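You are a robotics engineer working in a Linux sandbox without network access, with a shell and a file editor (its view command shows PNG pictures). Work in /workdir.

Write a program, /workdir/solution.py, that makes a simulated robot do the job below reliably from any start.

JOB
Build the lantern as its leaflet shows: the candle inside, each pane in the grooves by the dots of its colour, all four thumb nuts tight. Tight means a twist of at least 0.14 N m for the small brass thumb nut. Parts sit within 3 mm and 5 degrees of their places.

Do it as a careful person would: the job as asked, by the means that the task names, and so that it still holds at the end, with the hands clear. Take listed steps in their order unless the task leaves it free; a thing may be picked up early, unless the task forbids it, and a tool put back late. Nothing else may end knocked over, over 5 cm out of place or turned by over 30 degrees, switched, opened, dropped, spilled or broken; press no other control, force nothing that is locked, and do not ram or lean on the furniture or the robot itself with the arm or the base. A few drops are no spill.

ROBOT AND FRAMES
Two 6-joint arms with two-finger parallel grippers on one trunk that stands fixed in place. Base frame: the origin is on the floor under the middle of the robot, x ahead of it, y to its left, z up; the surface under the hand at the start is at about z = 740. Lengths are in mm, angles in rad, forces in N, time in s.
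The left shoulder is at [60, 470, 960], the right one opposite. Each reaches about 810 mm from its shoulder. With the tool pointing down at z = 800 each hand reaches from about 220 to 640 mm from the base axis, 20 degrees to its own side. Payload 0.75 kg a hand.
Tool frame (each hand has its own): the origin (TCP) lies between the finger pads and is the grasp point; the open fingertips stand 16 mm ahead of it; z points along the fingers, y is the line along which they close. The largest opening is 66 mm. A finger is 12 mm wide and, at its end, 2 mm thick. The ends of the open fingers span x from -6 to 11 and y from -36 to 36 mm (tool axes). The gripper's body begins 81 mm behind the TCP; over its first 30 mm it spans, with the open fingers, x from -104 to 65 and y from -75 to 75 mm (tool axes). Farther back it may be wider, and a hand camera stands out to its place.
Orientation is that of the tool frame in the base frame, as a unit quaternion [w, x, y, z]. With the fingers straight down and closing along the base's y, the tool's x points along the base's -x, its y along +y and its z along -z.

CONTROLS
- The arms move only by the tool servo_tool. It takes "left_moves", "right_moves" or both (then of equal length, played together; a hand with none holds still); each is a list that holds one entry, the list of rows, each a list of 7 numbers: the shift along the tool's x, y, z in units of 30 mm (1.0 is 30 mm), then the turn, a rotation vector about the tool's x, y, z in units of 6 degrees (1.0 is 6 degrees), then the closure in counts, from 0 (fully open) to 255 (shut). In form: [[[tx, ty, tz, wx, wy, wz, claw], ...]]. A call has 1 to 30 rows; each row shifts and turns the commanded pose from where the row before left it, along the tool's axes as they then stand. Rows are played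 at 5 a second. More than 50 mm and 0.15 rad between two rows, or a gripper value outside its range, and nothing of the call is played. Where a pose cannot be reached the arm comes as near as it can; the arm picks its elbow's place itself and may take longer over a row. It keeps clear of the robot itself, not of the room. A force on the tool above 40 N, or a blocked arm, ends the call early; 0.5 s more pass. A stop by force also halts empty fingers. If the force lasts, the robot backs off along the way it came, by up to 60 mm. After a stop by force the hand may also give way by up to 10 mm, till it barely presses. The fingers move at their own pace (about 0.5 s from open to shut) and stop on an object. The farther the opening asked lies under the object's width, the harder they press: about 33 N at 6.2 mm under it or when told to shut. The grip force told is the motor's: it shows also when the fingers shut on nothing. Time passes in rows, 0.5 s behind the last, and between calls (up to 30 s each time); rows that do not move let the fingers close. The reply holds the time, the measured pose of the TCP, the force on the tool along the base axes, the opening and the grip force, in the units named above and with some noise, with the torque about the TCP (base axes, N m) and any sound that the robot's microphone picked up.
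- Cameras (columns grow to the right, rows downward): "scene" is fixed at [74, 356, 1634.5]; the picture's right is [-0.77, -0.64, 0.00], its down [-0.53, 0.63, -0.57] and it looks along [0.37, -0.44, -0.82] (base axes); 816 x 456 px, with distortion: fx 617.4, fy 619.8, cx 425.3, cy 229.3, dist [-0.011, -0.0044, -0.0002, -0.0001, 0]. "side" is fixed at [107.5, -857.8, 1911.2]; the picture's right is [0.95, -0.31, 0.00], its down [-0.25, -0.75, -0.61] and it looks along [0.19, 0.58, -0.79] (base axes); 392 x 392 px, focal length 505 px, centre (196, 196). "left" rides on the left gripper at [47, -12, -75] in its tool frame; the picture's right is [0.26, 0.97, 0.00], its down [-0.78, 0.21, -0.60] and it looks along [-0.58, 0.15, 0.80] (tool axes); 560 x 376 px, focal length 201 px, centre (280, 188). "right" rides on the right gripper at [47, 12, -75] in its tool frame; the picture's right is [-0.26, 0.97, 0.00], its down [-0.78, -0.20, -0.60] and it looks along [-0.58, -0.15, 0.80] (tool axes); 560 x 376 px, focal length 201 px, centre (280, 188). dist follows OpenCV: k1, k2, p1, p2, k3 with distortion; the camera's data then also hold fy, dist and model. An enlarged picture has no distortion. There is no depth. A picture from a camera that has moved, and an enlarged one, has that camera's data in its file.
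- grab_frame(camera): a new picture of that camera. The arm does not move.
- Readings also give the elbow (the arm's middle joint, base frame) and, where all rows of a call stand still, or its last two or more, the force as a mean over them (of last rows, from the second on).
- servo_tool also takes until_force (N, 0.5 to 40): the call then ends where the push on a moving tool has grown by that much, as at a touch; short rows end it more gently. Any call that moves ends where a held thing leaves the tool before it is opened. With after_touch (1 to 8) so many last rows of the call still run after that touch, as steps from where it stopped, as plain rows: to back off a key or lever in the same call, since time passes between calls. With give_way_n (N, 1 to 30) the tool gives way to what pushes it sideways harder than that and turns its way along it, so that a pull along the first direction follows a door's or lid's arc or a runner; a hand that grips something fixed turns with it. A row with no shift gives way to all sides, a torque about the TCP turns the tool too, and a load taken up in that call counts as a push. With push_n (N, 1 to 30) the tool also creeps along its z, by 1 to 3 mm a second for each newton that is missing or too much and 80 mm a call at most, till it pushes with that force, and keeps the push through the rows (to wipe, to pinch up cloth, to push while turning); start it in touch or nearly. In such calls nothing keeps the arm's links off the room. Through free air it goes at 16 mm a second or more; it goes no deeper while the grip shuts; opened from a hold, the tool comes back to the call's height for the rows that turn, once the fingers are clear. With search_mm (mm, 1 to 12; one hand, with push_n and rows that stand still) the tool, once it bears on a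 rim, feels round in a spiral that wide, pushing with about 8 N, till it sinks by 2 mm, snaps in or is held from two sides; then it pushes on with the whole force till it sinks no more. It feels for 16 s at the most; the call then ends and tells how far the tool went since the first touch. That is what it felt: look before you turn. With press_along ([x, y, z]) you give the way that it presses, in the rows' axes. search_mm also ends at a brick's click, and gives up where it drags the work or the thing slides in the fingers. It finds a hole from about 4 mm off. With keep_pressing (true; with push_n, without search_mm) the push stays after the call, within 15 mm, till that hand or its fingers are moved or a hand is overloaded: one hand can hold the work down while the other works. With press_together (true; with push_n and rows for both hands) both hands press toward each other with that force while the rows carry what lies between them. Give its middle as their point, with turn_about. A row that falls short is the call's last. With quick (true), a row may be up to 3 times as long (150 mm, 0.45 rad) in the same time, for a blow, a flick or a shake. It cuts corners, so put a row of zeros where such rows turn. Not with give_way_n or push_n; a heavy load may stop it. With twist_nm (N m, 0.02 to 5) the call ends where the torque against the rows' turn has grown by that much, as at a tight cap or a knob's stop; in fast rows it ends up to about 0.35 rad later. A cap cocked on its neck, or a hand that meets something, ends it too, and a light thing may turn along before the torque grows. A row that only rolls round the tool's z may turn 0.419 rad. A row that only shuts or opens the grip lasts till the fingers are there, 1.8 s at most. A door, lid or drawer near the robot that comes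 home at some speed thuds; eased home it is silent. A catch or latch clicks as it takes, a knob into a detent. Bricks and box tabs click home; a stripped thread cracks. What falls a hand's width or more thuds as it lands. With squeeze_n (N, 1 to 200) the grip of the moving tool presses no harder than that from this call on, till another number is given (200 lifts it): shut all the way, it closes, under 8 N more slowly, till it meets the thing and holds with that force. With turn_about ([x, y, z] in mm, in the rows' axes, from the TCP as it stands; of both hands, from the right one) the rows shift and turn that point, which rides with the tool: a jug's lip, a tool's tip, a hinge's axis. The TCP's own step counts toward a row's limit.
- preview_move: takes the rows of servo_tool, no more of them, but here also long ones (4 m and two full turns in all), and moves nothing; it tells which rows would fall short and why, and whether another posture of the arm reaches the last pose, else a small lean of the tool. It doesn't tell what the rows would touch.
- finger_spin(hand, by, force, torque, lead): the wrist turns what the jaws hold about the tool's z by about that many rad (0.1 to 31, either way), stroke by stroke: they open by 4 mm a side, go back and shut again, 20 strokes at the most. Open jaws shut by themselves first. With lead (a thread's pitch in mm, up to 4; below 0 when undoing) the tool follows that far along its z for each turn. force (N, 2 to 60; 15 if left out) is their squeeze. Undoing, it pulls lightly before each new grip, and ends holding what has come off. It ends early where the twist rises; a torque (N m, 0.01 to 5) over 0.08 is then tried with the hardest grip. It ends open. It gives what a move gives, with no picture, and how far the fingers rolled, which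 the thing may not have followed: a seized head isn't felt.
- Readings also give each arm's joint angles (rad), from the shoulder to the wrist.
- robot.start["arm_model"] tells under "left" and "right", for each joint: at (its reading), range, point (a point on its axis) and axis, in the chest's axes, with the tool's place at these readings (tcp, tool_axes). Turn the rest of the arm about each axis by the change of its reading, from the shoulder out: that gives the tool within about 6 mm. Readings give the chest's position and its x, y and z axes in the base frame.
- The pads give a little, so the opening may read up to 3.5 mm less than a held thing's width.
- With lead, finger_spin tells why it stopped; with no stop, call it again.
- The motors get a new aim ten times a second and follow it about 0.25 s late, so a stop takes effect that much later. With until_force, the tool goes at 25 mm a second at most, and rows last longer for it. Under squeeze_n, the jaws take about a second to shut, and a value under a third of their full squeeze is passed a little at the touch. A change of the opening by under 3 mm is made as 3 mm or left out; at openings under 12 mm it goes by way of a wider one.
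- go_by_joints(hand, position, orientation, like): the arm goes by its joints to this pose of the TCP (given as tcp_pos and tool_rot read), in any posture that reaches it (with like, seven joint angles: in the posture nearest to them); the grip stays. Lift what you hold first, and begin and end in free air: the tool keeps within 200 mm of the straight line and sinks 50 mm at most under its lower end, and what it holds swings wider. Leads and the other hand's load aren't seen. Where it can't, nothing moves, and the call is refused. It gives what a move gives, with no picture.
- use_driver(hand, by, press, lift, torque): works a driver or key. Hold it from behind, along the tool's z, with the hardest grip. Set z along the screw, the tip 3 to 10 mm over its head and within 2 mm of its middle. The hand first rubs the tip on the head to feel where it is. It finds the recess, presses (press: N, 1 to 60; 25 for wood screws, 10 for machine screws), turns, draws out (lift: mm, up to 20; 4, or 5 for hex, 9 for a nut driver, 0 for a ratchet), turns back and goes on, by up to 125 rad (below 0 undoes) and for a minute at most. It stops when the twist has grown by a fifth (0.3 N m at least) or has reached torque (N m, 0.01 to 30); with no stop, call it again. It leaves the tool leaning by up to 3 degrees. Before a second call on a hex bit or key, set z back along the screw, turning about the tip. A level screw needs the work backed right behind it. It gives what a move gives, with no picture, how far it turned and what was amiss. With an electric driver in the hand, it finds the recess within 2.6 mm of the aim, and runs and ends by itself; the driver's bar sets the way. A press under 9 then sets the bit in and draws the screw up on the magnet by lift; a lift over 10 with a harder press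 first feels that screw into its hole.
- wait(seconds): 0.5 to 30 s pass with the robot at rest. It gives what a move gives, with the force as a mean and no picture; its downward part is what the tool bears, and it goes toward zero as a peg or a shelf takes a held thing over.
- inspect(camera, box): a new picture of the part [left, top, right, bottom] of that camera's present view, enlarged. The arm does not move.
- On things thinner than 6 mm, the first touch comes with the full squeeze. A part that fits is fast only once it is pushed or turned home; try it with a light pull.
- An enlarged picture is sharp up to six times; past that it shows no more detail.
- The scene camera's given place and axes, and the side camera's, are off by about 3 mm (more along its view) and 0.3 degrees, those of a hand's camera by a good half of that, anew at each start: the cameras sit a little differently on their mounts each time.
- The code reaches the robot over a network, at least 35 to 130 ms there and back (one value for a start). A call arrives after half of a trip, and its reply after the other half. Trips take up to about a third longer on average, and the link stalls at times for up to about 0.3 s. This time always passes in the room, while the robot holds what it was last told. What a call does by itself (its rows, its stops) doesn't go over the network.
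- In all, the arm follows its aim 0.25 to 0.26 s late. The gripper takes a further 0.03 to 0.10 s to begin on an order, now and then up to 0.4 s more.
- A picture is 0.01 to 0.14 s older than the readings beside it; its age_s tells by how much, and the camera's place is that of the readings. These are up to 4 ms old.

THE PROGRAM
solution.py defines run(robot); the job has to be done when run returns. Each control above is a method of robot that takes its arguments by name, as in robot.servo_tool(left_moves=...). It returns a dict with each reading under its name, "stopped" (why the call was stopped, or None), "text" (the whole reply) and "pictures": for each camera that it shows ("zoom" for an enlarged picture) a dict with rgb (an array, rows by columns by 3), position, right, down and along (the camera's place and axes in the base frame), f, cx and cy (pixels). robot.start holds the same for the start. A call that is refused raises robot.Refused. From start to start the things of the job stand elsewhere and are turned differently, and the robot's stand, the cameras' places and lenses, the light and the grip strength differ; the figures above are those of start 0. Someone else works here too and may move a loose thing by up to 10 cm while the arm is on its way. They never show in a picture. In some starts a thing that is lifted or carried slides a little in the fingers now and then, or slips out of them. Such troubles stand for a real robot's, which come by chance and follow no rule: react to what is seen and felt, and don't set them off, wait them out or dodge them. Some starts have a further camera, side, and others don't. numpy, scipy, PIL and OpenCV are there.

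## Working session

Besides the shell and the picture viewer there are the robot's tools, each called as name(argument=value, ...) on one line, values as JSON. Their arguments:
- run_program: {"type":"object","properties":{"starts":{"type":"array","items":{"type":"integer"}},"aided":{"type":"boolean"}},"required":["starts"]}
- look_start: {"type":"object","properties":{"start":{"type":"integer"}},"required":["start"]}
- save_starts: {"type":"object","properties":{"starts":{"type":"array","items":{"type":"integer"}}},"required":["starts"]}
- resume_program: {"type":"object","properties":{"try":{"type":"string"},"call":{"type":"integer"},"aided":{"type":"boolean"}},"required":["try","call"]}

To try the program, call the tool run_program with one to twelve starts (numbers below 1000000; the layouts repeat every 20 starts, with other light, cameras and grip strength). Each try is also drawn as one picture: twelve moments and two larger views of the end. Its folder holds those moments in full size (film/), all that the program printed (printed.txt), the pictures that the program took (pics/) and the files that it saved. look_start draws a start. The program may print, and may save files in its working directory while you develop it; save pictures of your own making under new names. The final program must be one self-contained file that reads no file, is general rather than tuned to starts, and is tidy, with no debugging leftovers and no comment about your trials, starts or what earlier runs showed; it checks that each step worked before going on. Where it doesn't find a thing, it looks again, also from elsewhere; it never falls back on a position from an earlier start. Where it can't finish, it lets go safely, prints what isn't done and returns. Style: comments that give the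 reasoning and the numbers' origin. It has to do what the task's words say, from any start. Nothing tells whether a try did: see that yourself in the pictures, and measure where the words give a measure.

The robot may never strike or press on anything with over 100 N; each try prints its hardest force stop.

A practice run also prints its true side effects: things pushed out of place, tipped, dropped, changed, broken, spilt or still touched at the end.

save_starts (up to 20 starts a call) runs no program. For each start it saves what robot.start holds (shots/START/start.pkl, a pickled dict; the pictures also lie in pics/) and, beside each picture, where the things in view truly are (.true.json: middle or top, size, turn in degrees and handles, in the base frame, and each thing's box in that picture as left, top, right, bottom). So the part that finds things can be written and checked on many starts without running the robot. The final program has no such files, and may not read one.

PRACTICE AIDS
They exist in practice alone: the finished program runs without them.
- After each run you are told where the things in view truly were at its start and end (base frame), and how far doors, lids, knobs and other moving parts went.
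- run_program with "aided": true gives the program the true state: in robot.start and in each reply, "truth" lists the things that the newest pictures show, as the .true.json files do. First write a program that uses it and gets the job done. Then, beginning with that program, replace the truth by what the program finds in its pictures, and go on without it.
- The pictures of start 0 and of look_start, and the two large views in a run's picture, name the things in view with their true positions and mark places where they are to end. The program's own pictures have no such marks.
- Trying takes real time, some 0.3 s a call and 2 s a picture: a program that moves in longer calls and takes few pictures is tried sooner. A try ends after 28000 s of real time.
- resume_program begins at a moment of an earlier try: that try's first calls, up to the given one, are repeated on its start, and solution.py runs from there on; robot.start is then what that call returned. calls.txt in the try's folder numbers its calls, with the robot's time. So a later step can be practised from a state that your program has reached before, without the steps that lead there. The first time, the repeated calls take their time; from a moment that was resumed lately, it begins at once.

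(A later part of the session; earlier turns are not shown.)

```bash
cd /workdir && cat src/p5_bench.py src/p6_plan.py
```

```text
# ----------------------------------------------------------------------------
# The bench: where things are, and how the hands get round them
# ----------------------------------------------------------------------------

class Thing:
    """A part with its pose as last seen; while a hand has it, held is its pose in the tool's frame."""

    def __init__(self, kind, pose):
        self.kind, self.pose = kind, pose
        self.held = None
        self.fitted = False

    @property
    def place(self):
        return self.pose[:3, 3]


def distances(points, obstacles):
    """From each point to the nearest obstacle."""
    return np.min([solid.distance(apply(inverse(pose), points)) for solid, pose in obstacles], axis=0)


def clearance(parts, obstacles):
    """The narrowest gap between two lists of (solid, pose), counted up to 40 mm."""
    middles = np.array([apply(pose, solid.middle) for solid, pose in parts]).reshape(-1, 3)
    radii, gap = np.array([solid.radius for solid, _ in parts]), 40.0
    for obstacle in obstacles:
        for k in np.flatnonzero(distances(middles, [obstacle]) - radii < gap):
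            gap = min(gap, gap_between(*parts[k], *obstacle))
    return gap


def gripper_at(tool, opening):
    return [(solid, tool) for solid in PALM] + fingers_at(tool, opening)


def solids_at(kind, pose):
    return [(solid, pose) for solid in kind.solids]


def lowest(parts):
    return min(apply(pose, solid.points)[:, 2].min() for solid, pose in parts)


class Bench:
    def __init__(self, robot):
        self.robot = robot
        self.left, self.right = self.arms = Arm(robot, "left"), Arm(robot, "right")
        self.things = []
        self.holders = []

    def other(self, arm):
        return self.left if arm is self.right else self.right

    def all_of(self, kind):
        return [thing for thing in self.things if thing.kind is kind]

    @property
    def base(self):
        return self.all_of(BASE)[0]

    def obstacles(self, but=()):
        solids = list(self.holders)
        for thing in self.things:
            if thing not in but and thing.held is None:
                solids += solids_at(thing.kind, thing.pose)
        return solids

    def hand_at(self, arm, tool):
        """The gripper and its load."""
        load = solids_at(arm.thing.kind, tool @ arm.thing.held) if arm.thing else []
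        return gripper_at(tool, arm.width) + load

    # --- getting about ---

    def rest_pose(self, arm, bend=1):
        """Out of the way in front of the shoulder; with the wrist bent up, the fingers point ahead."""
        if bend > 0:
            return frame((290, arm.sign * 420, 1020), tool_axes(-arm.sign * 0.3))
        return frame((470, arm.sign * 290, 1030), tool_axes(-arm.sign * 0.4, 1.36))

    def park(self, arm):
        bend = np.sign(arm.q[4])
        self.travel(arm, self.rest_pose(arm, bend), bend)

    def route(self, arm, goal, bend):
        """Up, across and down, with the way across as low as is clear by 15 mm; None if there is none.

        Nothing on the table overhangs, so the upright legs are free if their ends are.
        """
        other = self.other(arm)
        obstacles = self.obstacles() + self.hand_at(other, other.pose)
        for top in np.arange(min(arm.pose[2, 3], goal[2, 3]), 1160, 20):
            up, down = (arm.column(pose, UP * max(top - pose[2, 3], 0), bend) for pose in (arm.pose, goal))
            if up and down:
                hands = (self.hand_at(arm, arm.pose_at(q)) for q in up[-1:] + arm.swing(up[-1], down[-1], 100))
                if all(lowest(hand) > TABLE + 20 and clearance(hand, obstacles) > 15 for hand in hands):
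                    return up[1:] + arm.swing(up[-1], down[-1]) + down[-2::-1] + down[:1]
        return None

    def travel(self, arm, goal, bend=1):
        if np.sign(arm.q[4]) != bend:
            self.park(arm)
            arm.go_by_joints(arm.angles_for(self.rest_pose(arm, bend), bend))
        path = self.route(arm, goal, bend)
        if path is None:
            raise Trouble(f"the {arm.side} hand has no free way to {goal[:3, 3].round()}")
        arm.follow(path)

    def lookout(self, arm, target, height=1110, heading=0.0, back=40):
        """Take the camera to the given height, as nearly over the target as the arm gets.

        The fingers leave a band from -7 to 31 degrees off the tool's axis free; the target goes in its middle.
        """
        ahead = about_z(heading)[:, 0]
        eye = np.array([*(target - back * ahead)[:2], height])
        for _ in range(20):
            axes = tool_axes(heading, np.arctan2((target - eye) @ ahead, height - target[2]) - 0.21)
            pose = frame(eye - axes @ arm.mount[:3, 3], axes)
            if (arm.angles_for(pose, 1, 590) is not None
                    and clearance(self.hand_at(arm, pose), self.obstacles()) > 25):
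                return self.travel(arm, pose)
            eye -= 20 * unit((eye - arm.shoulder) * FLAT)
        raise Trouble(f"the {arm.side} hand can't get a view of {target.round()}")

    # --- finding things ---

    def measure(self, arm, kind, guess, half=14):
        """Enlarge the picture round a standing part: its pose, or None if it isn't there.

        The colour cues find it roughly, unless the camera looks from as low as the part itself.
        """
        view = arm.look(np.vstack([apply(guess, kind.shape) + half * shift for shift in circle(1, 0, 4)]), 1.05)
        rough = guess
        if view.camera[2, 3] > apply(guess, kind.shape)[:, 2].max() + 30:
            yaws = yaw_of(guess) + np.arange(-2, 3) * 0.05 if kind.period > 2 else None
            score, rough = spot(kind, view, guess[:3, 3], half, yaws)[0]
            if score < kind.score:
                return None
        if kind.dots is not None:
            found = fit_dots(view, rough, kind.dots, least=15)
            return found and upright(*found[0][:2, 3], kind.level, yaw_of(found[0]))
        others = [(solid, pose) for solid, pose in self.obstacles()
                  if solid not in kind.solids or norm(pose[:2, 3] - rough[:2, 3]) > 25]
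        if kind.holder:
            others.append((kind.holder, rough))
        # A post's cues tell little of its turn, and its place only within about 10 mm.
        turns, spread = ((0, 0.52, -0.52), (6, 6, 0.3, 0, 0, 0.18)) if kind is POST else \
            ((0,), (3, 3, 0.3, 0, 0, 0.05 * bool(kind.period)))
        pose, share = max((fit_outline(view, rough @ upright(0, 0, 0, yaw), kind, spread, others=others)
                           for yaw in turns), key=lambda fit: fit[1])
        return upright(*pose[:2, 3], kind.level, yaw_of(pose)) if share > kind.share else None

    def look_again(self, arm, thing):
        """Measure a standing part anew; tells how far it was from where it was thought to be."""
        before = thing.pose
        pose = self.measure(arm, thing.kind, before)
        if pose is None:
            self.things.remove(thing)
            raise Trouble(f"the {thing.kind.name} isn't at {thing.place[:2].round()} any more")
        turned = wrapped(yaw_of(pose) - yaw_of(before), thing.kind.period or 1e-9)
        thing.pose = upright(*pose[:3, 3], yaw_of(before) + turned)
        return norm(thing.place - before[:3, 3])

    def confirm(self, arm, thing):
        """Look at a new find from closer by. Patterns on the floor shift with the viewpoint and drop out."""
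        for heading in (0.0, -arm.sign * 0.7):
            self.lookout(arm, thing.place + UP * 30, 1035, heading, back=50)
            pose = self.measure(arm, thing.kind, thing.pose)
            if pose is not None and norm(pose[:3, 3] - thing.place) < 9:
                thing.pose = pose
                self.holders += [(thing.kind.holder, pose)] * bool(thing.kind.holder)
                return
        self.things.remove(thing)

    def search(self, arm, target, kinds, half=150):
        """From where the hand is, add the parts of these kinds that are missing and stand round the target."""
        view = arm.look(target + corners((-half, -half * 1.3, 0), (half, half * 1.3, 0)), 0.8)
        known = len(self.things)
        for kind in kinds:
            if len(self.all_of(kind)) == kind.count:
                continue
            if kind is LEAFLET:
                score, pose = spot(kind, view, target, half, np.arange(-0.5, 0.5, 0.03))[0]
                self.things += [Thing(kind, pose)] * (score > kind.score)
                continue
            for score, guess in spot(kind, view, target, half, count=kind.count + 1):
                middle = apply(guess, [kind.shape.mean(axis=0)])
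                if (score > kind.score and len(self.all_of(kind)) < kind.count
                        and self.is_new(kind, guess) and view.sees(middle, self.obstacles())[0]):
                    pose = self.measure(arm, kind, guess)
                    if pose is not None and self.is_new(kind, pose):
                        self.things.append(Thing(kind, pose))
        for thing in sorted(self.things[known:], key=lambda thing: thing.place[1]):
            if thing.kind is not LEAFLET:
                self.confirm(arm, thing)

    def is_new(self, kind, pose):
        return all(norm((thing.place - pose[:3, 3])[:2]) > max(kind.width, 15) for thing in self.all_of(kind))

    def missing(self):
        return [kind for kind in KINDS if len(self.all_of(kind)) < kind.count]

    def survey(self):
        """Look over the table round the base till every part is known, a second time from other sides."""
        middle = self.base.place * FLAT + UP * (TABLE + 30)
        for heading, shift, back in ((0, 0, 60), (0.5, 110, 140)):
            for arm, sideways in ((self.right, (-140, -360)), (self.left, (80, 300))):
                rows = [(y, x) for k, y in enumerate(sideways) for x in (-110, 20, 150)[::1 - 2 * k]]
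                for y, x in rows:
                    if self.missing():
                        target = middle + (x, y + arm.sign * shift, 0)
                        # The hand stays this side of the base, as the leaflet stands behind it.
                        self.lookout(arm, target, heading=-arm.sign * heading, back=max(back, x + 20))
                        self.search(arm, target, KINDS)
                self.park(arm)
            if not self.missing():
                return
        raise Trouble("not found: " + ", ".join(kind.name for kind in self.missing()))


# ----------------------------------------------------------------------------
# Planning: grips, free spots, and where the lantern is built
# ----------------------------------------------------------------------------

FINGER_ROOM = 7.0       # beside a part, for each open finger
TILTS = (0.2, -0.2, 0.4, -0.4, 0.6, -0.6)
# The nuts are turned, and all parts are set in, with the fingers straight down. With a post
# held over a rod the wrist is 210 mm above the shoulder, which leaves this much reach.
WORK_REACH = 556.0
LANTERN = block(66, 66, -22, 142)
BASE_RIM = four_ways(np.linspace((66, -66, -17), (66, 66, -17), 18))


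def backed(tool, distance):
    return tool @ frame(-UP * distance)


def hover_distance(kind):
    """How far back from its grip the fingertips clear a part by 20 mm."""
    top = max(solid.points[:, 2].max() for solid in kind.solids)
    return top - kind.hold[0] - kind.hold[1] + 16 + 20


def grips(arm, kind, pose, tilts, obstacles, at=None, bend=1):
    """Clear grips on a standing part, as (tilt, tool), the easiest first.

    The tool tilts only about the line on which the fingers close, so the pads stay upright.
    at is another point to grip: how far off the middle, the way the fingers point, and how high.
    """
    lead, height = at or (0, kind.hold[0])
    hover, tight = hover_distance(kind), []
    headings = yaw_of(pose) + np.arange(0, 6.2, kind.period if kind.holder else np.pi / 8)
    for tilt in tilts:
        grip = backed(frame((lead * np.sign(tilt), 0, height), tool_axes(0, tilt)), kind.hold[1])
        # A tilted fingertip comes down on its corner.
        grip = raised(grip, max(TABLE + 2.2 - pose[2, 3] - lowest(fingers_at(grip, 0)), 0))
        found = []
        for heading in headings:
            tool = upright(*pose[:3, 3], heading) @ grip
            q = arm.angles_for(tool, bend, 594)
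            if q is not None and bend * q[4] > 0.4 and is_smooth([q, arm.angles_for(backed(tool, hover), bend, 602)]):
                found.append((0.3 * abs(q[5]) + abs(q[3]), tool))
        for _, tool in sorted(found, key=lambda option: option[0]):
            gap = clearance([part for back in (0, hover / 2, hover)
                             for part in gripper_at(backed(tool, back), kind.width + 2 * FINGER_ROOM)], obstacles)
            if gap > 9:
                yield tilt, tool
            elif gap > 3.5:
                tight.append((gap, tilt, tool))
    for _, tilt, tool in sorted(tight, key=lambda option: -option[0]):
        yield tilt, tool


def towed(pose, rod, step):
    """The base after one of its rods is pulled a short way.

    It swings in behind the rod like a trailer; its friction acts about 75 mm from its middle.
    """
    lever = pose[:3, :3] @ rod
    yaw = yaw_of(pose) + (lever[0] * step[1] - lever[1] * step[0]) / (lever @ lever + 75 ** 2)
    return upright(*(pose[:3, 3] + lever + step - about_z(yaw) @ rod), yaw)


class Planner(Bench):
    table = None

    def note_table(self):
        """The leaflet stands square on the table, so the rectangle round the things is sure to be table."""
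        square = self.all_of(LEAFLET)[0].pose
        points = np.vstack([apply(inverse(square) @ pose, solid.points)
                            for solid, pose in self.obstacles(self.all_of(LEAFLET))])
        self.table = [(Solid(corners(points.min(axis=0) - UP * 99, points.max(axis=0))), square)]

    def farthest_rod(self, pose):
        return norm((apply(pose, RODS) - self.right.shoulder)[:, :2]).max()

    def small_things(self):
        return [thing for thing in self.things if thing.kind in (NUT, CANDLE) and not thing.fitted]

    def tows_from(self, start, stuck, steps=None):
        """Pulls that end on a good stand, or after so many steps of 10 mm: [(cost, rod, the base's poses)].

        On a good stand the right hand reaches all rods, and there is room for
        the gripper's rail at the small parts that are stuck in narrow places.
        Short pulls are best, and such as keep on the table, clear of the roof and the holders.
        """
        def good(pose):
            return (self.farthest_rod(pose) < WORK_REACH - 8
                    and all(norm(apply(pose, BASE_RIM) - thing.place).min() > 90 for thing in stuck))

        movable = [thing for thing in self.small_things() if thing not in stuck]
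        fixed, plans = self.obstacles([self.base, *movable]), []
        ways = bearing(self.right.shoulder - start[:3, 3]) + np.radians(np.arange(-80, 61, 10))
        for rod, way, curve in itertools.product(RODS, ways, [0] if steps else [0, -0.05, 0.05]):
            if unit(start[:3, :3] @ rod) @ about_z(way)[:, 0] < 0.3:
                continue
            poses = [start]
            while len(poses) <= (steps or 27) and (len(poses) < 3 or not good(poses[-1])):
                poses.append(towed(poses[-1], rod, 10 * about_z(way + curve * len(poses))[:, 0]))
            if steps or good(poses[-1]):
                rim = np.vstack([apply(pose, BASE_RIM) for pose in poses[2:]])
                gap, overhang = distances(rim, fixed).min(), distances(rim, self.table).max()
                in_way = sum(norm(rim - thing.place).min() < 32 for thing in movable)
                cost = 10 * len(poses) + 25 * in_way + 10 * max(22 - gap, 0) + 8 * max(overhang, 0)
                plans += [(cost + 200 * abs(curve), rod, poses)] * int(gap > 3 and overhang < 30)
        return sorted(plans, key=lambda plan: plan[0])

    def plan_tow(self, stuck):
        """One pull, or two where no single one is roomy: [(rod, the base's poses)]."""
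        plans = [(cost, [pull]) for cost, *pull in self.tows_from(self.base.pose, stuck)[:1]]
        if not plans or plans[0][0] > 450:
            for _, rod, poses in self.tows_from(self.base.pose, stuck, steps=5)[:12]:
                plans += [(cost + 120, [(rod, poses), pull]) for cost, *pull in self.tows_from(poses[-1], stuck)[:1]]
        if not plans:
            raise Trouble("there is no room to draw the base within reach")
        return min(plans, key=lambda plan: plan[0])[1]

    def carries(self, thing):
        """The arms and tilts with which a small part can be taken as things stand now."""
        return [(arm, tilt) for tilt in (0, *TILTS) for arm in (self.right, self.left)
                if any(grips(arm, thing.kind, thing.pose, [tilt], self.obstacles([thing])))]

    def ways_to_grip(self):
        """From the handiest on: only with the first can a part be set into the lantern."""
        return (self.right, [0]), (self.right, TILTS), (self.left, (0, *TILTS))

    def obstacles_by_then(self, thing, stand):
        """What will stand round a small part when its turn comes, with the base on the given stand."""
        if thing.kind is CANDLE:
            return self.obstacles([thing, self.base]) + solids_at(BASE, stand)
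        gone = [other for other in self.things if other is thing or other.kind not in (NUT, LEAFLET)]
        return self.obstacles(gone) + [(LANTERN, stand)]

    def handiness(self, thing, stand):
        """How many of the ways to grip will fail for a small part."""
        obstacles = self.obstacles_by_then(thing, stand)
        works = (any(grips(arm, thing.kind, thing.pose, tilts, obstacles)) for arm, tilts in self.ways_to_grip())
        return next((k for k, does in enumerate(works) if does), 3)

    def plan_ferry(self, thing, stand, keep_free=(), ways=3):
        """How to carry a small part to a free spot: (arm, the tilt of its grip, the spot).

        The spot is the handiest that one carry gets it to, among so many ways to grip.
        """
        kind, now, later = thing.kind, self.obstacles([thing]), self.obstacles_by_then(thing, stand)
        grid = np.array([(x, y, TABLE + 5) for x in range(220, 620, 16) for y in range(-620, 300, 16)])
        room = distances(grid, [*now, *keep_free, *later]) - kind.width / 2
        usable = (room > 14) & (distances(grid * FLAT + UP * (TABLE - 50), self.table) < -kind.width / 2)
        cost = norm(grid - self.right.shoulder) - 6 * np.minimum(room, 40)
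        spots = [upright(x, y, TABLE) for x, y, _ in grid[usable][np.argsort(cost[usable])]]
        carries = self.carries(thing)
        for (taker, tilts), spot in itertools.product(self.ways_to_grip()[:ways], spots):
            carry = next((c for c in carries if any(grips(c[0], kind, spot, [c[1]], now))), None)
            if carry and any(grips(taker, kind, spot, tilts, later)):
                return *carry, spot
        raise Trouble(f"the {kind.name} can't be carried to a free spot")

    def plan_hand_over(self, pane):
        """Where the left hand holds a pane out to the right one: (the left tool, the right tool in the pane's frame).

        It is over the table, as low and as upright as is clear, and well inside the reach of both.
        """
        options, hover = [], hover_distance(pane.kind)
        # The camera's end of the right gripper is the shorter, so that one faces the left gripper.
        facing = np.sign(inverse(pane.held)[0, 2])
        grip = frame((8 * facing, 0, pane.kind.hold[0]), tool_axes((1 - facing) * np.pi / 2))
        for x, y, z in itertools.product(range(280, 480, 30), range(-100, 130, 40), (890, 940, 1000)):
            if distances(np.array([x, y, TABLE - 50]), self.table) > -45:
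                continue
            outward = bearing((x, y) - self.right.shoulder[:2])
            for tilt, spin in itertools.product((0, 0.25, 0.5), np.arange(-2.6, 2.7, 0.37)):
                taker = frame((x, y, z), tool_axes(outward, tilt) @ about_z(spin))
                giver = taker @ inverse(grip) @ inverse(pane.held)
                q = self.left.angles_for(giver, -1, 575)
                if (q is not None and q[4] < -0.5 and is_smooth([q, self.left.angles_for(backed(giver, hover), -1)])
                        and is_smooth([self.right.angles_for(backed(taker, back), 1, 585) for back in (0, hover)])):
                    options.append((z + 100 * tilt + 30 * abs(q[3]), giver, taker))
        obstacles = self.obstacles()
        for _, giver, taker in sorted(options, key=lambda option: option[0]):
            parts = [part for tool in (giver, backed(giver, hover), taker) for part in gripper_at(tool, 17)]
            parts += solids_at(pane.kind, giver @ pane.held)
            if lowest(parts) > TABLE + 25 and clearance(parts, obstacles) > 22:
                return giver, grip
        raise Trouble("there is no room to hand a pane over")
```

```bash
cd /workdir && cat src/p7_hands.py src/p8_job.py
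```

```text
# ----------------------------------------------------------------------------
# Handling: taking, carrying, handing over and setting in
# ----------------------------------------------------------------------------

# The pads fix a part sideways; along them it may shift and swing.
PLAY_IN_HAND = np.array([2.5, 0.4, 2.5, 0.012, 0.05, 0.012])


def centred(held, kind):
    """A pose in the tool's frame, after the closing fingers have pushed the part to their middle."""
    return frame((0, -apply(held, UP * kind.hold[0])[1], 0)) @ held


class Hands(Planner):
    # --- looking ---

    def look_at_base(self, arm):
        """Measure the base anew. Returns its pose just as this camera sees it, the arm's errors included."""
        view = arm.look(apply(self.base.pose, RODS * 1.4), 1.15)
        found = fit_dots(view, self.base.pose, BASE_DOTS) or sight_base(view, self.base.pose, 40)
        if not found:
            raise Trouble("the base's dots don't show")
        self.base.pose = upright(*found[0][:2, 3], BASE_TOP, yaw_of(found[0]))
        return found[0]

    def look_at_load(self, arm):
        """Measure how the part sits in the fingers."""
        thing, kind = arm.thing, arm.thing.kind
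        view = arm.look(apply(arm.pose @ thing.held, kind.shape), 1.25 + 12 / kind.width * (kind is NUT))
        guess = view.tool @ thing.held
        if kind.dots is not None:
            found = fit_dots(view, guess, kind.dots, least=10)
            if found:
                thing.held = inverse(view.tool) @ found[0]
                return
        # The outline of a squat, round part says too little of its lean.
        play = PLAY_IN_HAND * ([1, 1, 1, 1, 1, 1] if kind.period else [1, 1, 1, 0.02, 0.02, 0])
        for slack in (1, 2.5):
            pose, share = fit_outline(view, guess, kind, play * slack, backed(view.tool, -kind.hold[1]))
            if share > 0.4:
                thing.held = inverse(view.tool) @ pose
                return
        raise Trouble(f"the {kind.name} doesn't show in the {arm.side} hand")

    def look_at_offer(self, pane, grip):
        """Measure with the right hand's camera where the left hand holds a pane."""
        guess = self.left.pose @ pane.held
        view = self.right.look(apply(guess, pane.kind.shape), 1.3)
        pane.pose, share = fit_outline(view, guess, pane.kind, (2, 2, 1, 0.008, 0.008, 0.015),
                                       guess @ grip, gripper_at(self.left.pose, self.left.width))
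        if share < 0.4:
            raise Trouble(f"the right hand doesn't see the {pane.kind.name} held out to it")

    # --- taking and putting down ---

    def close_on(self, arm, thing, tool):
        """From a pose straight behind the grip, go in and shut the fingers."""
        kind = thing.kind
        arm.move(backed(tool, 2), 70)
        arm.trim(tool, UP * kind.hold[1], across=1.2, height=1.0, lean_deg=1.0, yaw_deg=1.2 if kind.holder else 9)
        arm.set_fingers(0)
        if not -4 < arm.width - kind.width < 2:
            width = arm.width
            self.let_go(arm, kind)
            raise Trouble(f"the fingers shut to {width:.0f} mm on the {kind.name}")
        if not kind.period:     # a round part takes its turn from the tool
            thing.pose = upright(*thing.place, bearing(tool[:3, 1]) - np.pi / 2)
        thing.held = centred(inverse(arm.pose) @ thing.pose, kind)
        arm.thing = thing

    def let_go(self, arm, kind, back=None):
        arm.set_fingers(kind.width + 2 * FINGER_ROOM)
        arm.thing = None
        self.rise(arm, back or hover_distance(kind), arm.pose[:3, 2])

    def rise(self, arm, distance, against=-UP):
        """Draw straight back, and inwards where the arm is too short for that."""
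        path = arm.column(arm.pose, -distance * against, np.sign(arm.q[4]), 18)
        arm.follow(path and path + path[-1:])

    def take(self, arm, thing, tilts, at=None, bend=1):
        """Pick up a standing part."""
        kind = thing.kind
        arm.set_fingers(kind.width + 2 * FINGER_ROOM)
        for _ in range(3):
            grip = next(grips(arm, kind, thing.pose, tilts, self.obstacles([thing]), at, bend), None)
            if grip is None:
                raise Trouble(f"the {arm.side} hand has no clear grip on the {kind.name}")
            on_part = inverse(thing.pose) @ grip[1]
            self.travel(arm, backed(grip[1], hover_distance(kind)), bend)
            if self.look_again(arm, thing) < 3:
                break
        self.close_on(arm, thing, thing.pose @ on_part)
        self.rise(arm, 40)
        self.look_at_load(arm)

    def height_over(self, arm, seated):
        return (arm.pose @ arm.thing.held)[2, 3] - seated[2, 3]

    def stand_on(self, arm, seated):
        """Lower the held part in small steps till the arm stays behind: something bears it then.

        A step is 6 mrad at the shoulder, which makes the push 7 to 20 N. Tells how high the part stands.
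        """
        step = 0.006 * norm((arm.pose[:3, 3] - arm.shoulder)[:2])
        sent = height = self.height_over(arm, seated)
        while height - sent < 1.3 * step:
            if height < -4.5:
                raise Trouble(f"nothing bears the {arm.thing.kind.name} at {seated[:2, 3].round()}")
            sent -= step
            arm.move(raised(seated, sent) @ inverse(arm.thing.held), learn=False)
            height = self.height_over(arm, seated)
        arm.relax()
        return height

    def put_down(self, arm, tool):
        """Stand the held part on the table under the given grip."""
        thing = arm.thing
        self.travel(arm, raised(tool, 20))
        self.look_at_load(arm)
        pose = tool @ thing.held
        pose = upright(*pose[:2, 3], thing.kind.level, yaw_of(pose))
        arm.move(raised(pose, 2) @ inverse(thing.held), 40)
        self.stand_on(arm, pose)
        thing.pose, thing.held = pose, None
        self.let_go(arm, thing.kind)
        self.look_again(arm, thing)

    def ferry(self, thing, stand, keep_free=(), ways=3):
        arm, tilt, spot = self.plan_ferry(thing, stand, keep_free, ways)
        self.use(arm)
        self.take(arm, thing, [tilt])
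        self.put_down(arm, next(grips(arm, thing.kind, spot, [tilt], self.obstacles()))[1])

    def use(self, arm):
        """Make room for a hand by parking the other one."""
        other = self.other(arm)
        if norm((other.pose - self.rest_pose(other, np.sign(other.q[4])))[:3, 3]) > 60:
            self.park(other)

    def hand_over(self, pane):
        """The right hand takes a pane by its top edge from the left one, which holds it by a side."""
        left, right, kind = self.left, self.right, pane.kind
        giver, grip = self.plan_hand_over(pane)
        self.travel(left, giver, -1)
        self.look_at_load(left)
        right.set_fingers(kind.width + 2 * FINGER_ROOM)
        self.travel(right, backed(left.pose @ pane.held @ grip, hover_distance(kind)))
        self.look_at_offer(pane, grip)
        self.close_on(right, pane, pane.pose @ grip)
        self.let_go(left, kind)
        self.look_at_load(right)

    # --- the base ---

    def tow(self, rod, poses):
        """Slide the base along the given poses by a rod. It is held low, so that the base doesn't tip."""
        arm, (height, ahead) = self.right, BASE.hold
        points = [apply(pose, rod + UP * height) for pose in poses]
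        obstacles, options = self.obstacles([self.base]), []
        for tilt, swerve in itertools.product((0.4, 0.55, 0.7), np.arange(-6, 7) * 0.2):
            axes = tool_axes(bearing(points[0] - points[-1]) + swerve, tilt)
            tools = [backed(frame(point, axes), ahead) for point in points]
            stops = [(backed(tools[0], 45), poses[0]), *zip(tools[::3], poses[::3]),
                     (tools[-1], poses[-1]), (backed(tools[-1], 45), poses[-1])]
            if is_smooth([arm.angles_for(tool, 1) for tool, _ in stops]):
                gap = min(clearance([(solid, tool) for solid in PALM], obstacles + solids_at(BASE, pose))
                          for tool, pose in stops)
                options.append((min(gap, 18) - 5 * abs(swerve), gap, tools))
        _, gap, tools = max(options, key=lambda option: option[0], default=(0, 0, None))
        if gap < 4:
            raise Trouble("the right hand has no clear grip on the base")
        self.use(arm)
        self.lookout(arm, self.base.place, 1060)
        self.look_at_base(arm)
        if norm(self.base.place - poses[0][:3, 3]) > 3:
            return
        arm.set_fingers(BASE.width + 2 * FINGER_ROOM + 6)
        self.travel(arm, backed(tools[0], 45))
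        arm.move(tools[0], 60)
        arm.trim(tools[0], across=2, height=3, lean_deg=2, yaw_deg=9)
        arm.set_fingers(0)
        # The arm gives about 6 mm under the pull, so it is sent that much farther.
        tools.append(frame(6 * unit(points[-1] - points[-2])) @ tools[-1])
        arm.follow([arm.angles_for(tool, 1) for tool in tools[1:] + tools[-1:]], learn=False)
        arm.relax()
        self.base.pose = frame(arm.pose[:3, 3] * FLAT - tools[-2][:3, 3] * FLAT) @ poses[-1]
        self.let_go(arm, BASE, 45)
        self.lookout(arm, self.base.place, 1060)
        self.look_at_base(arm)

    # --- setting in ---

    def places_for(self, arm, places, entry):
        """Of the poses in the base's frame that are all right for the held part, the one that suits the arm best."""
        thing, options = arm.thing, []
        for place in places:
            tool = self.base.pose @ place @ inverse(thing.held)
            path = [arm.angles_for(raised(tool, height), 1, 603) for height in (entry + 10, entry / 2, 0)]
            if is_smooth(path):
                gap = clearance(gripper_at(tool, thing.kind.width + 2 * FINGER_ROOM), self.obstacles())
                options.append((abs(path[0][5]) + 2 * abs(path[0][3]) + max(12 - gap, 0), place))
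        if not options:
            raise Trouble(f"the {thing.kind.name}'s place is out of reach")
        return min(options, key=lambda option: option[0])[1]

    def shoulder_step(self, arm, distance):
        """The turn of the shoulder alone that lowers the hand by about a distance."""
        return np.eye(6)[1] * distance / norm((arm.pose[:3, 3] - arm.shoulder)[:2])

    def aim(self, arm, place, entry, locate, **tolerances):
        """Hold the part just over its entry, such that the shoulder alone takes it in.

        Joints that aren't moved stay put by their friction, so that last bit
        of the way is exact. Returns the part's seated pose as the camera sees it.
        """
        thing = arm.thing
        for turn_number in range(4):
            seated = locate(arm) @ place
            self.look_at_load(arm)
            tip = thing.held[:3, 3]
            q = arm.angles_for(raised(seated, entry) @ inverse(thing.held), 1, 604)
            if q is None:
                raise Trouble(f"the {thing.kind.name}'s place is out of reach")
            goal, before = arm.pose_at(q - self.shoulder_step(arm, 9)), arm.q
            if norm(goal[:3, 3] - arm.pose[:3, 3]) > 8:
                arm.move(raised(goal, 2), 50)
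            if arm.trim(goal, tip, **tolerances) and norm(arm.q - before) < 0.02 + 0.02 * turn_number:
                break
        return seated

    def enter(self, arm, place, entry, locate, **tolerances):
        """Bring the held part over its place and start it in. Returns its seated pose."""
        thing = arm.thing
        self.travel(arm, raised(self.base.pose @ place, entry + 16) @ inverse(thing.held))
        depth = min(entry + 3, 8)
        for _ in range(4):
            seated = self.aim(arm, place, entry, locate, **tolerances)
            step = self.shoulder_step(arm, self.height_over(arm, seated) - entry + depth)
            arm.follow([arm.q + step * share for share in (0.1, 0.4, 0.7, 1, 1)], learn=False)
            if self.height_over(arm, seated) < max(entry - 3.5, 1.5):
                return seated
            self.rise(arm, 14)
        raise Trouble(f"the {thing.kind.name} won't go in")

    def set_in(self, arm, places, entry, locate, **tolerances):
        """Lower the held part into the lantern till it stands, and let go."""
        thing = arm.thing
        place = self.places_for(arm, places, entry)
        seated = self.enter(arm, place, entry, locate, **tolerances)
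        home = seated @ inverse(thing.held)
        if entry > 30:
            arm.move(raised(home, 12), 55, learn=False)
            arm.trim(raised(home, 12), across=1.5, height=4, lean_deg=1.2, yaw_deg=1.5, tries=4)
        if self.height_over(arm, seated) > 3:
            arm.move(raised(home, 1), 30, learn=False)
        height = self.stand_on(arm, seated)
        thing.pose, thing.held, thing.fitted = self.base.pose @ place, None, True
        self.let_go(arm, thing.kind)
        return height


# ----------------------------------------------------------------------------
# The job
# ----------------------------------------------------------------------------

class Job(Hands):
    def __init__(self, robot):
        super().__init__(robot)
        self.sightings, self.stands = [], []

    def note_sighting(self, arm, view, pose):
        self.sightings.append((arm, view.q, inverse(view.camera) @ pose, len(self.stands) - 1))

    def find_base(self):
        """Look along the table with either hand till a closer look confirms the base's dots."""
        for x, out in ((330, 120), (260, 250), (380, 330)):
            for arm in (self.right, self.left):
                arm.swing_to(arm.angles_for(frame((x, arm.sign * out, 1030), tool_axes(0, 0.25)), 1))
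                middle = np.array([x + 110, arm.sign * (out - 110), BASE_TOP])
                view = arm.look(middle + corners((-130, -260, 0), (130, 260, 0)), 1.0)
                guess = spot(BASE, view, middle, 240)[0][1]
                view = arm.look(apply(guess, RODS * 1.4), 1.4)
                found = sight_base(view, guess, 20)
                if found:
                    self.stands = [upright(*found[0][:2, 3], BASE_TOP, yaw_of(found[0]))]
                    self.note_sighting(arm, view, found[0])
                    return
                self.park(arm)
        raise Trouble("the lantern's base wasn't found")

    def calibrate(self):
        for arm in self.arms:
            arm.go_by_joints(arm.angles_for(self.rest_pose(arm), 1))
        self.find_base()
        first = self.sightings[0][0]
        for arm in sorted(self.arms, key=lambda arm: arm is not first):
            seen, poses = 0, calibration_poses(arm, self.stands[0], 7)
            for q in poses:
                arm.swing_to(q)
                view = arm.look(apply(self.stands[0], RODS * 1.4), 1.15 if seen > 1 else 1.6)
                found = sight_base(view, self.stands[0]) if seen > 1 else None
                found = found or sight_base(view, self.stands[0], 50)
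                if found:
                    seen += 1
                    self.note_sighting(arm, view, found[0])
                    self.stands = calibrate(self.arms, self.sightings, self.stands)
                elif len(poses) < 11:
                    poses.append(q)
            self.park(arm)
        self.things.append(Thing(BASE, self.stands[0]))

    def draw_base_near(self):
        """Slide the base to where the right hand reaches all of it, after clearing its way."""
        for _ in range(6):
            stuck = [thing for thing in self.small_things() if not self.carries(thing)]
            stand, pulls = self.base.pose, []
            if self.farthest_rod(stand) > WORK_REACH or any(self.handiness(t, stand) == 3 for t in stuck):
                pulls = self.plan_tow(stuck)
                stand = pulls[-1][1][-1]
            swept = [(BASE.solids[0], pose) for _, poses in pulls for pose in poses[:1:-3]]
            for thing in self.small_things():
                if thing not in stuck and (clearance(solids_at(thing.kind, thing.pose), swept) < 12
                                           or self.handiness(thing, stand) == 3):
                    self.ferry(thing, stand, swept)
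            if not pulls:
                return
            self.tow(*pulls[0])
        raise Trouble("the base couldn't be drawn within reach")

    def take_small(self, kind):
        """Get a nut or the candle into the right hand, fingers straight down."""
        stand = self.base.pose
        thing = min((t for t in self.small_things() if t.kind is kind), key=lambda t: self.handiness(t, stand))
        while ways := self.handiness(thing, stand):
            self.ferry(thing, stand, ways=ways)
        self.use(self.right)
        self.take(self.right, thing, [0])
        return thing

    def square_places(self, point, yaw=0.0):
        return [upright(*point, yaw + k * np.pi / 2) for k in range(4)]

    def set_candle(self):
        self.take_small(CANDLE)
        # The gripper passes between the rods only square to them.
        return self.set_in(self.right, self.square_places((0, 0, -CANDLE_POCKET)), CANDLE_POCKET - 1, self.look_at_base,
                           across=0.9, lean_deg=1.5, yaw_deg=3)

    def set_post(self):
        posts = self.all_of(POST)
        free = [rod for rod in RODS
                if all(norm((p.place - apply(self.base.pose, rod))[:2]) > 9 for p in posts if p.fitted)]
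        rod = max(free, key=lambda rod: norm(apply(self.base.pose, rod) - self.right.shoulder))
        post = min((p for p in posts if not p.fitted), key=lambda p: norm(p.place - self.right.shoulder))
        self.use(self.right)
        self.take(self.right, post, (0, 0.12, 0.25))
        return self.set_in(self.right, self.square_places(rod - UP * POST_POCKET, 0), ROD_TOP - 2 - BASE_TOP + POST_POCKET,
                           self.look_at_base, across=0.9, lean_deg=0.8, yaw_deg=1.5)

    def set_pane(self, colour):
        kind = PANES[colour]
        pane = self.all_of(kind)[0]
        # By the edge nearest the robot, with the fingers almost level and the wrist bent up.
        by_side = ((1.2, 1.36, 1.05), (-33, 66), -1)
        if any(grips(self.left, kind, pane.pose, by_side[0], self.obstacles([pane]), *by_side[1:])):
            self.use(self.left)
            self.take(self.left, pane, *by_side)
            self.hand_over(pane)
        else:
            self.use(self.right)
            self.take(self.right, pane, (0, 0.3, 0.5, 0.65), (20, kind.hold[0]))
        self.use(self.right)
        side = upright(0, 0, 0, SIDE_COLOURS.index(colour) * np.pi / 2)
        places = [side @ upright(47, 0, -PANE_SLOT, yaw) for yaw in (np.pi / 2, -np.pi / 2)]
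        return self.set_in(self.right, places, POST_LENGTH - POST_POCKET + PANE_SLOT - 2, self.look_at_base,
                           across=0.8, lean_deg=0.8, yaw_deg=0.8)

    def set_roof(self):
        arm, roof = self.right, self.all_of(ROOF)[0]
        self.use(arm)
        self.lookout(arm, self.base.place, 1060)
        self.look_at_base(arm)
        self.take(arm, roof, (0,))
        top = POST_LENGTH - POST_POCKET + ROOF_PLATE
        return self.set_in(arm, self.square_places((0, 0, top)), ROD_TOP - 2 - BASE_TOP - top + ROOF_PLATE,
                           lambda arm: self.base.pose, across=0.7, lean_deg=0.7, yaw_deg=0.6)

    def look_at_roof(self, arm):
        """The base's pose from the dots of the roof on its rods."""
        roof = self.all_of(ROOF)[0]
        on_base = inverse(self.base.pose) @ roof.pose
        view = arm.look(apply(roof.pose, RODS * 1.1), 1.1)
        found = fit_dots(view, roof.pose, ROOF_DOTS, least=10)
        if not found:
            raise Trouble("the roof's dots don't show")
        return found[0] @ inverse(on_base)

    def tighten(self, arm, seated):
        self.height_over(arm, seated)
        self.look_at_load(arm)
        for _ in range(4):
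            reply = arm.read(self.robot.finger_spin(hand="right", by=31, force=20, torque=0.22, lead=0.8))
            self.height_over(arm, seated)
            arm.look(apply(seated, NUT.shape), 2)
            if "twist" in reply["text"]:
                break
        arm.forget_aim()

    def set_nut(self):
        arm = self.right
        free = [rod for rod in RODS
                if all(norm((p.place - apply(self.base.pose, rod))[:2]) > 9 for p in self.all_of(NUT) if p.fitted)]
        rod = free[0]
        nut = self.take_small(NUT)
        top = POST_LENGTH - POST_POCKET + ROOF_PLATE
        places = [upright(*rod[:2], top, bearing(rod) + yaw) for yaw in (1.2, -1.2)]
        entry = ROD_TOP - 2 - BASE_TOP - top
        place = self.places_for(arm, places, entry)
        self.travel(arm, raised(self.base.pose @ place, entry + 16) @ inverse(nut.held))
        seated = self.aim(arm, place, entry, self.look_at_roof, across=0.7, lean_deg=0.8, yaw_deg=9)
        step = self.shoulder_step(arm, self.height_over(arm, seated) - entry + 5)
        arm.follow([arm.q + step * share for share in (0.1, 0.4, 0.7, 1, 1)], learn=False)
        self.tighten(arm, seated)
        nut.pose, nut.held, nut.fitted = self.base.pose @ place, None, True
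        arm.go_by_joints(arm.angles_for(raised(arm.pose, 50), 1, 603))
        arm.thing = None
```

```bash
cd /workdir && cat src/dev.py src/e6.py fk.py ld.py
```

```text
# ---- dev only ----
import pickle, time, traceback
np.set_printoptions(precision=2, suppress=True, linewidth=220)
LOG=[]; TAG=['']; NOTE=open('note.txt','w'); ROB=[None]; CALLS=[0]
def note(*a): print(f'[{CALLS[0]}|{len(LOG)-1}]',*a,file=NOTE,flush=True)
_look=Arm.look
def look_logged(self,*a,**k):
    v=_look(self,*a,**k); d=dict(v.__dict__); d['rgb']=cv2.imencode('.png',d['rgb'])[1]
    LOG.append(dict(tag=TAG[0],view=d,mount=self.mount,clock=self.reply['clock'],call=CALLS[0])); return v
Arm.look=look_logged
_spot,_fo,_fd=spot,fit_outline,fit_dots
def spot(kind,view,middle,half,*a,**k):
    r=_spot(kind,view,middle,half,*a,**k)
    if r[0][0]>.1: LOG[-1].setdefault('spots',[]).append((kind.name,half,r))
    return r
def fit_outline(view,pose,kind,spread,pivot=None,others=()):
    r=_fo(view,pose,kind,spread,pivot,others); LOG[-1].setdefault('fits',[]).append((kind.name,pose,spread,pivot,r)); return r
def fit_dots(view,pose,dots,*a,**k):
    r=_fd(view,pose,dots,*a,**k); LOG[-1].setdefault('dots',[]).append((len(dots),pose,r)); return r
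class Counting:
    def __init__(s,r): s.r=r; s.start=r.start; s.Refused=r.Refused; s.truth={}
    def __getattr__(s,n):
        f=getattr(s.r,n)
        def g(**k):
            CALLS[0]+=1; r=f(**k)
            if r.get('truth'): s.truth=r['truth']
            if n=='finger_spin' or r.get('stopped') or 'sound' in r['text'].lower() or 'heard' in r['text'].lower(): note(n,[l for l in r['text'].split('\n') if not l.startswith(('left_','right_','chest','clock'))])
            return r
        return g
def dump(b,**k):
    pickle.dump(dict(log=LOG,errors={a.side:a.errors for a in b.arms},stands=b.stands,truth=b.robot.start.get('truth'),things=[(t.kind.name,t.pose) for t in b.things],**k),open('log.pkl','wb'))
def rel(P): return np.r_[P[:3,3],np.degrees(turn_vector(P))].round(1)
KN={k.name:k for k in KINDS+[BASE]}
def checkpoint(b,name):
    st=dict(call=CALLS[0],things=[(t.kind.name,t.pose,t.held,t.fitted) for t in b.things],holders=[([k.name for k in KINDS if k.holder is h][0],p) for h,p in b.holders],
        table=b.table and (b.table[0][0].points,b.table[0][1]),stands=b.stands,arms=[dict({k:v for k,v in a.__dict__.items() if k not in('robot','reply','thing')},thing=a.thing and b.things.index(a.thing)) for a in b.arms],
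        pics={s:dict(b.robot.start['pictures'][s],rgb=None) for s in('left','right')})
    pickle.dump(st,open(f'ck_{name}.pkl','wb')); note('== checkpoint',name,'clock',max(a.reply['clock'] for a in b.arms))
def restore(robot,st):
    b=Job.__new__(Job); r=b.robot=Counting(robot); CALLS[0]=st['call']; now=r.start
    r.start=dict(now,pictures={s:dict(p,rgb=np.zeros((376,560,3),np.uint8)) for s,p in st['pics'].items()})
    b.things=[]
    for n,p,h,f in st['things']: t=Thing(KN[n],p); t.held,t.fitted=h,f; b.things.append(t)
    b.holders=[(KN[n].holder,p) for n,p in st['holders']]; b.stands=st['stands']; b.sightings=[]
    b.table=st['table'] and [(Solid(corners(st['table'][0].min(0),st['table'][0].max(0))),st['table'][1])]
    b.arms=[]
    for d in st['arms']:
        a=Arm.__new__(Arm); a.__dict__.update(d); a.robot=r; a.thing=None if d['thing'] is None else b.things[d['thing']]; a.reply={'clock':0}; b.arms.append(a)
    b.left,b.right=b.arms
    return b
def traced(cls,name,show):
    f=getattr(cls,name)
    def g(self,*a,**k):
        r=f(self,*a,**k); note(name,show(self,r,*a,**k)); return r
    setattr(cls,name,g)
def last_share():
    l=LOG[-1]; return [round(float(f[-1][1]),2) for f in l.get('fits',[])]+[d[-1] and len(d[-1][1]) for d in l.get('dots',[])]
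traced(Bench,'look_again',lambda s,r,arm,t:f'{t.kind.name} {t.place[:2].round(1)} moved {r:.1f} {last_share()}')
traced(Hands,'look_at_base',lambda s,r,arm:f'{rel(r)} {last_share()}')
def upr(h): return np.degrees(np.arctan2(h[:2,2],-h[2,2])).round(1)
traced(Hands,'look_at_load',lambda s,r,arm:f'{arm.thing.kind.name} at {apply(arm.thing.held,UP*arm.thing.kind.hold[0]).round(1)} foot {arm.thing.held[:3,3].round(1)} lean {upr(arm.thing.held)} w {arm.width} {last_share()}')
_trim=Arm.trim
def trim_logged(s,goal,tip=(0,0,0),**k):
    c=CALLS[0]; f=lambda:(s.miss(goal,tip)*[1,1,1,57,57,57]).round(1); m=f(); r=_trim(s,goal,tip,**k); note('trim',m,'->',f(),CALLS[0]-c,r); return r
Arm.trim=trim_logged
traced(Hands,'height_over',lambda s,r,arm,seated:f'{r:.1f} off {rel(inverse(seated)@arm.pose@arm.thing.held)} F {arm.reply[arm.side+"_ft_force"]}')
traced(Planner,'plan_ferry',lambda s,r,t,*a,**k:f'{t.kind.name} {t.place[:2].round()} {r[0].side} {r[1]} {r[2][:2,3]}')
traced(Planner,'plan_tow',lambda s,r,*a:[(rod,rel(p[-1])[[0,1,5]]) for rod,p in r])
traced(Planner,'plan_hand_over',lambda s,r,p:f'{rel(r[0]@p.held)} {rel(r[1])}')
def stages(b,steps):
    try:
        for name,f in steps:
            TAG[0]=name; r=f(); note(name,'->',r); checkpoint(b,name)
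        print('all done')
    except Exception as e:
        print(TAG[0],repr(e)); traceback.print_exc(file=NOTE); NOTE.flush()
    finally: dump(b)
def all_steps(b):
    return [('cal',b.calibrate),('survey',lambda:(b.survey(),b.note_table())),('tow',b.draw_base_near),('candle',b.set_candle),*[(f'post{k}',b.set_post) for k in range(4)],
      *[(c,lambda c=c:b.set_pane(c)) for c in('green','blue','yellow','red')],('roof',b.set_roof),*[(f'nut{k}',b.set_nut) for k in range(4)]]
def run(robot):
    if 'STATE' in globals():
        b=restore(robot,pickle.loads(base64.b64decode(STATE))); steps=all_steps(b); steps=steps[[n for n,_ in steps].index(AFTER)+1:]
        for a in b.arms:
            if a.side+'_tcp_pos' in robot.start: a.read(robot.start)
    else: b=Job(Counting(robot)); steps=all_steps(b)
    stages(b,steps[:globals().get('COUNT',99)])
"""kinematic dry run of the whole job on the true layouts"""
from tp import *
import ld, traceback
B=[None]; WORST={}; STAGE=['']; TIME=[0]
def check(arm,path):
    b=B[0]; other=b.other(arm)
    for q in path[::2]+path[-1:]:
        tool=arm.pose_at(q); skip=[t for t in b.things if norm((t.place-tool[:3,3])[:2])<(75 if t.kind is BASE and STAGE[0]=='tow' else 22)]
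        g=clearance([(s,tool) for s in PALM],b.obstacles()+gripper_at(other.pose,other.width)); g=min(g,clearance(fingers_at(tool,arm.width),b.obstacles(skip+[t for t in b.things if t.kind.name.endswith('pane') or t.kind is ROOF])))
        if STAGE[0]!='towing' and g<WORST.get(STAGE[0],(3,))[0]: WORST[STAGE[0]]=(round(float(g)),arm.side[0],tool[:3,3].round().tolist())
def follow(s,path,learn=True,**k):
    if path is None or any(q is None for q in path): raise Trouble('no path')
    check(s,path); s.q=path[-1].copy(); TIME[0]+=len(path)/5+.6
def trim(s,goal,*a,**k):
    q=s.angles_for(goal,None,605); assert q is not None,'trim'; s.q=q; TIME[0]+=3; return True
def fingers(s,o,squeeze=200):
    s.opening=o; s.width=o or min(B[0].things,key=lambda t:norm(t.place-s.pose[:3,3]) if t.kind is not BASE else 999).kind.width if o or s.next is None else s.next.width
def gbj(s,q): s.q=q.copy(); TIME[0]+=3
Arm.follow,Arm.trim,Arm.set_fingers,Arm.go_by_joints,Arm.relax,Arm.next=follow,trim,fingers,gbj,lambda s:None,None
Arm.look=lambda s,*a,**k:None
class FJ(Job):
    def look_again(s,arm,t,*a): return 0
    def look_at_base(s,arm,*a): return s.base.pose
    look_at_roof=look_at_base
    def look_at_load(s,arm): pass
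    def look_at_offer(s,pane,*a): pane.pose=s.left.pose@pane.held
    def check_seat(s,*a): pass
    def stand_on(s,arm,seated): arm.move(seated@inverse(arm.thing.held)); return 0
    def close_on(s,arm,t,tool): arm.next=t.kind; super().close_on(arm,t,tool)
    def tow(s,rod,poses):
        STAGE[0]='towing'; s.right.next=BASE; super().tow(rod,poses); STAGE[0]='tow'
    def tighten(s,arm,*a): arm.thing.pose=arm.pose@arm.thing.held
    def ferry(s,t,*a,**k): COUNT[0]+=1; super().ferry(t,*a,**k)
COUNT=[0]
def dry(n,edit=None):
    b=B[0]=world(n,FJ); WORST.clear(); TIME[0]=0; COUNT[0]=0; t0=time.time()
    if edit: edit(b)
    for a in b.arms: a.q=a.angles_for(b.rest_pose(a),1)
    steps=[('tow',b.draw_base_near),('candle',b.set_candle),*[(f'post{k}',b.set_post) for k in range(4)],*[(c,lambda c=c:b.set_pane(c)) for c in('green','blue','yellow','red')],('roof',b.set_roof),*[(f'nut{k}',b.set_nut) for k in range(4)]]
    msg='ok'
    try:
        for name,f in steps: STAGE[0]=name; f()
    except Exception as e: msg=f'!! {STAGE[0]} {e!r} '+' '.join(f.name for f in traceback.extract_tb(e.__traceback__)[2:])
    print(n,msg,f'ferries {COUNT[0]} sim {TIME[0]:.0f} cpu {time.time()-t0:.0f}',WORST,flush=True); return b
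if __name__=='__main__':
    for n in map(int,sys.argv[1:]): dry(n)
import pickle,glob,sys
exec(''.join(open(f).read() for f in sorted(glob.glob('/workdir/src/p*.py'),key=lambda f:f.split('_')[0])))
np.set_printoptions(precision=2,suppress=True,linewidth=200)
def mkview(d):
    v=View.__new__(View); v.__dict__.update(d)
    if v.rgb.ndim<3: v.rgb=cv2.imdecode(v.rgb,1)
    return v
def load(run):
    D=pickle.load(open(f'/workdir/runs/{run}/log.pkl','rb'))
    for l in D['log']: l['v']=mkview(l['view'])
    return D
def tagged(D,tag): return [l['v'] for l in D['log'] if l['tag']==tag]
def mont(ims,cols,w,out='/workdir/v/a.png',labels=None):
    o=[]
    for i,im in enumerate(ims):
        if im.ndim==2: im=np.dstack([np.clip(im*255 if im.max()<=1.001 else im,0,255).astype(np.uint8)]*3)
        h=int(round(im.shape[0]*w/im.shape[1]))
        im=cv2.resize(np.ascontiguousarray(im[...,::-1]),(w,h),interpolation=cv2.INTER_AREA if w<im.shape[1] else cv2.INTER_CUBIC)
        cv2.putText(im,str(labels[i] if labels else i),(4,14),0,0.5,(0,255,255),1); o.append(im)
    H=max(i.shape[0] for i in o); o=[np.pad(i,((0,H-i.shape[0]),(0,0),(0,0))) for i in o]
    while len(o)%cols: o.append(np.zeros_like(o[0]))
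    cv2.imwrite(out,np.vstack([np.hstack(o[k:k+cols]) for k in range(0,len(o),cols)]))
def gam(im,g=0.6): return (255*(im/255.)**g).astype(np.uint8)
def tru(D,name):
    return [upright(*t['centre'],np.radians(t['yaw'])) for t in D['start']['truth'] if name in t['name'] and 'holder' not in t['name'].replace(name,'')]
def grid(flat,half,scale,step=10,col=(255,0,255)):
    im=np.ascontiguousarray(flat); ov=im.copy()
    for k in np.arange(-int(half/step)*step,half+.1,step):
        p=int(round((k+half)*scale)); cv2.line(ov,(p,0),(p,im.shape[0]),col,1); cv2.line(ov,(0,p),(im.shape[1],p),col,1)
    im=cv2.addWeighted(im,.65,ov,.35,0)
    for k in np.arange(-int(half/step)*step,half+.1,step):
        p=int(round((k+half)*scale)); cv2.putText(im,'%g'%k,(p-8,im.shape[0]-4),0,.38,(0,255,0),1); cv2.putText(im,'%g'%k,(0,p+4),0,.38,(0,255,0),1)
    return im
def draw(v,segs,col=(255,0,255),im=None,z=1):
    im=cv2.resize(v.rgb,None,fx=z,fy=z,interpolation=cv2.INTER_CUBIC) if im is None else im
    for s in segs:
        p=((v.project(s)+.5)*z-.5)*16
        cv2.polylines(im,[p.round().astype(np.int32)],False,col,1,cv2.LINE_AA,4)
    return im
def show_fit(v,P,shape,others=(),z=1,im=None,col=(255,0,255)):
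    im=gam(v.rgb).copy() if im is None else im
    pts,_=outline(v,P,shape,others)
    for p in v.project(apply(P,pts)): cv2.circle(im,tuple((p*16).round().astype(int)),14,col,-1,cv2.LINE_AA,4)
    return im
import json
def layout(n):
    th={}
    for f in glob.glob(f'/workdir/shots/{n%20}/pics/000_*.true.json'):
        for t in json.load(open(f))['things']: th[(t['name'],tuple(t['centre']))]=t
    out={}
    for t in th.values():
        for key,k in KEYS.items():
            if key in t['name'] and 'holder' not in t['name']: out.setdefault(k,[]).append(upright(*t['centre'][:2],k.level,np.radians(t['yaw'])))
    return out
KEYS={'lantern base':BASE,'lantern roof':ROOF,'grooved post':POST,'small brass thumb':NUT,'battery candle':CANDLE,**{c+' pane':k for c,k in PANES.items()}}
```

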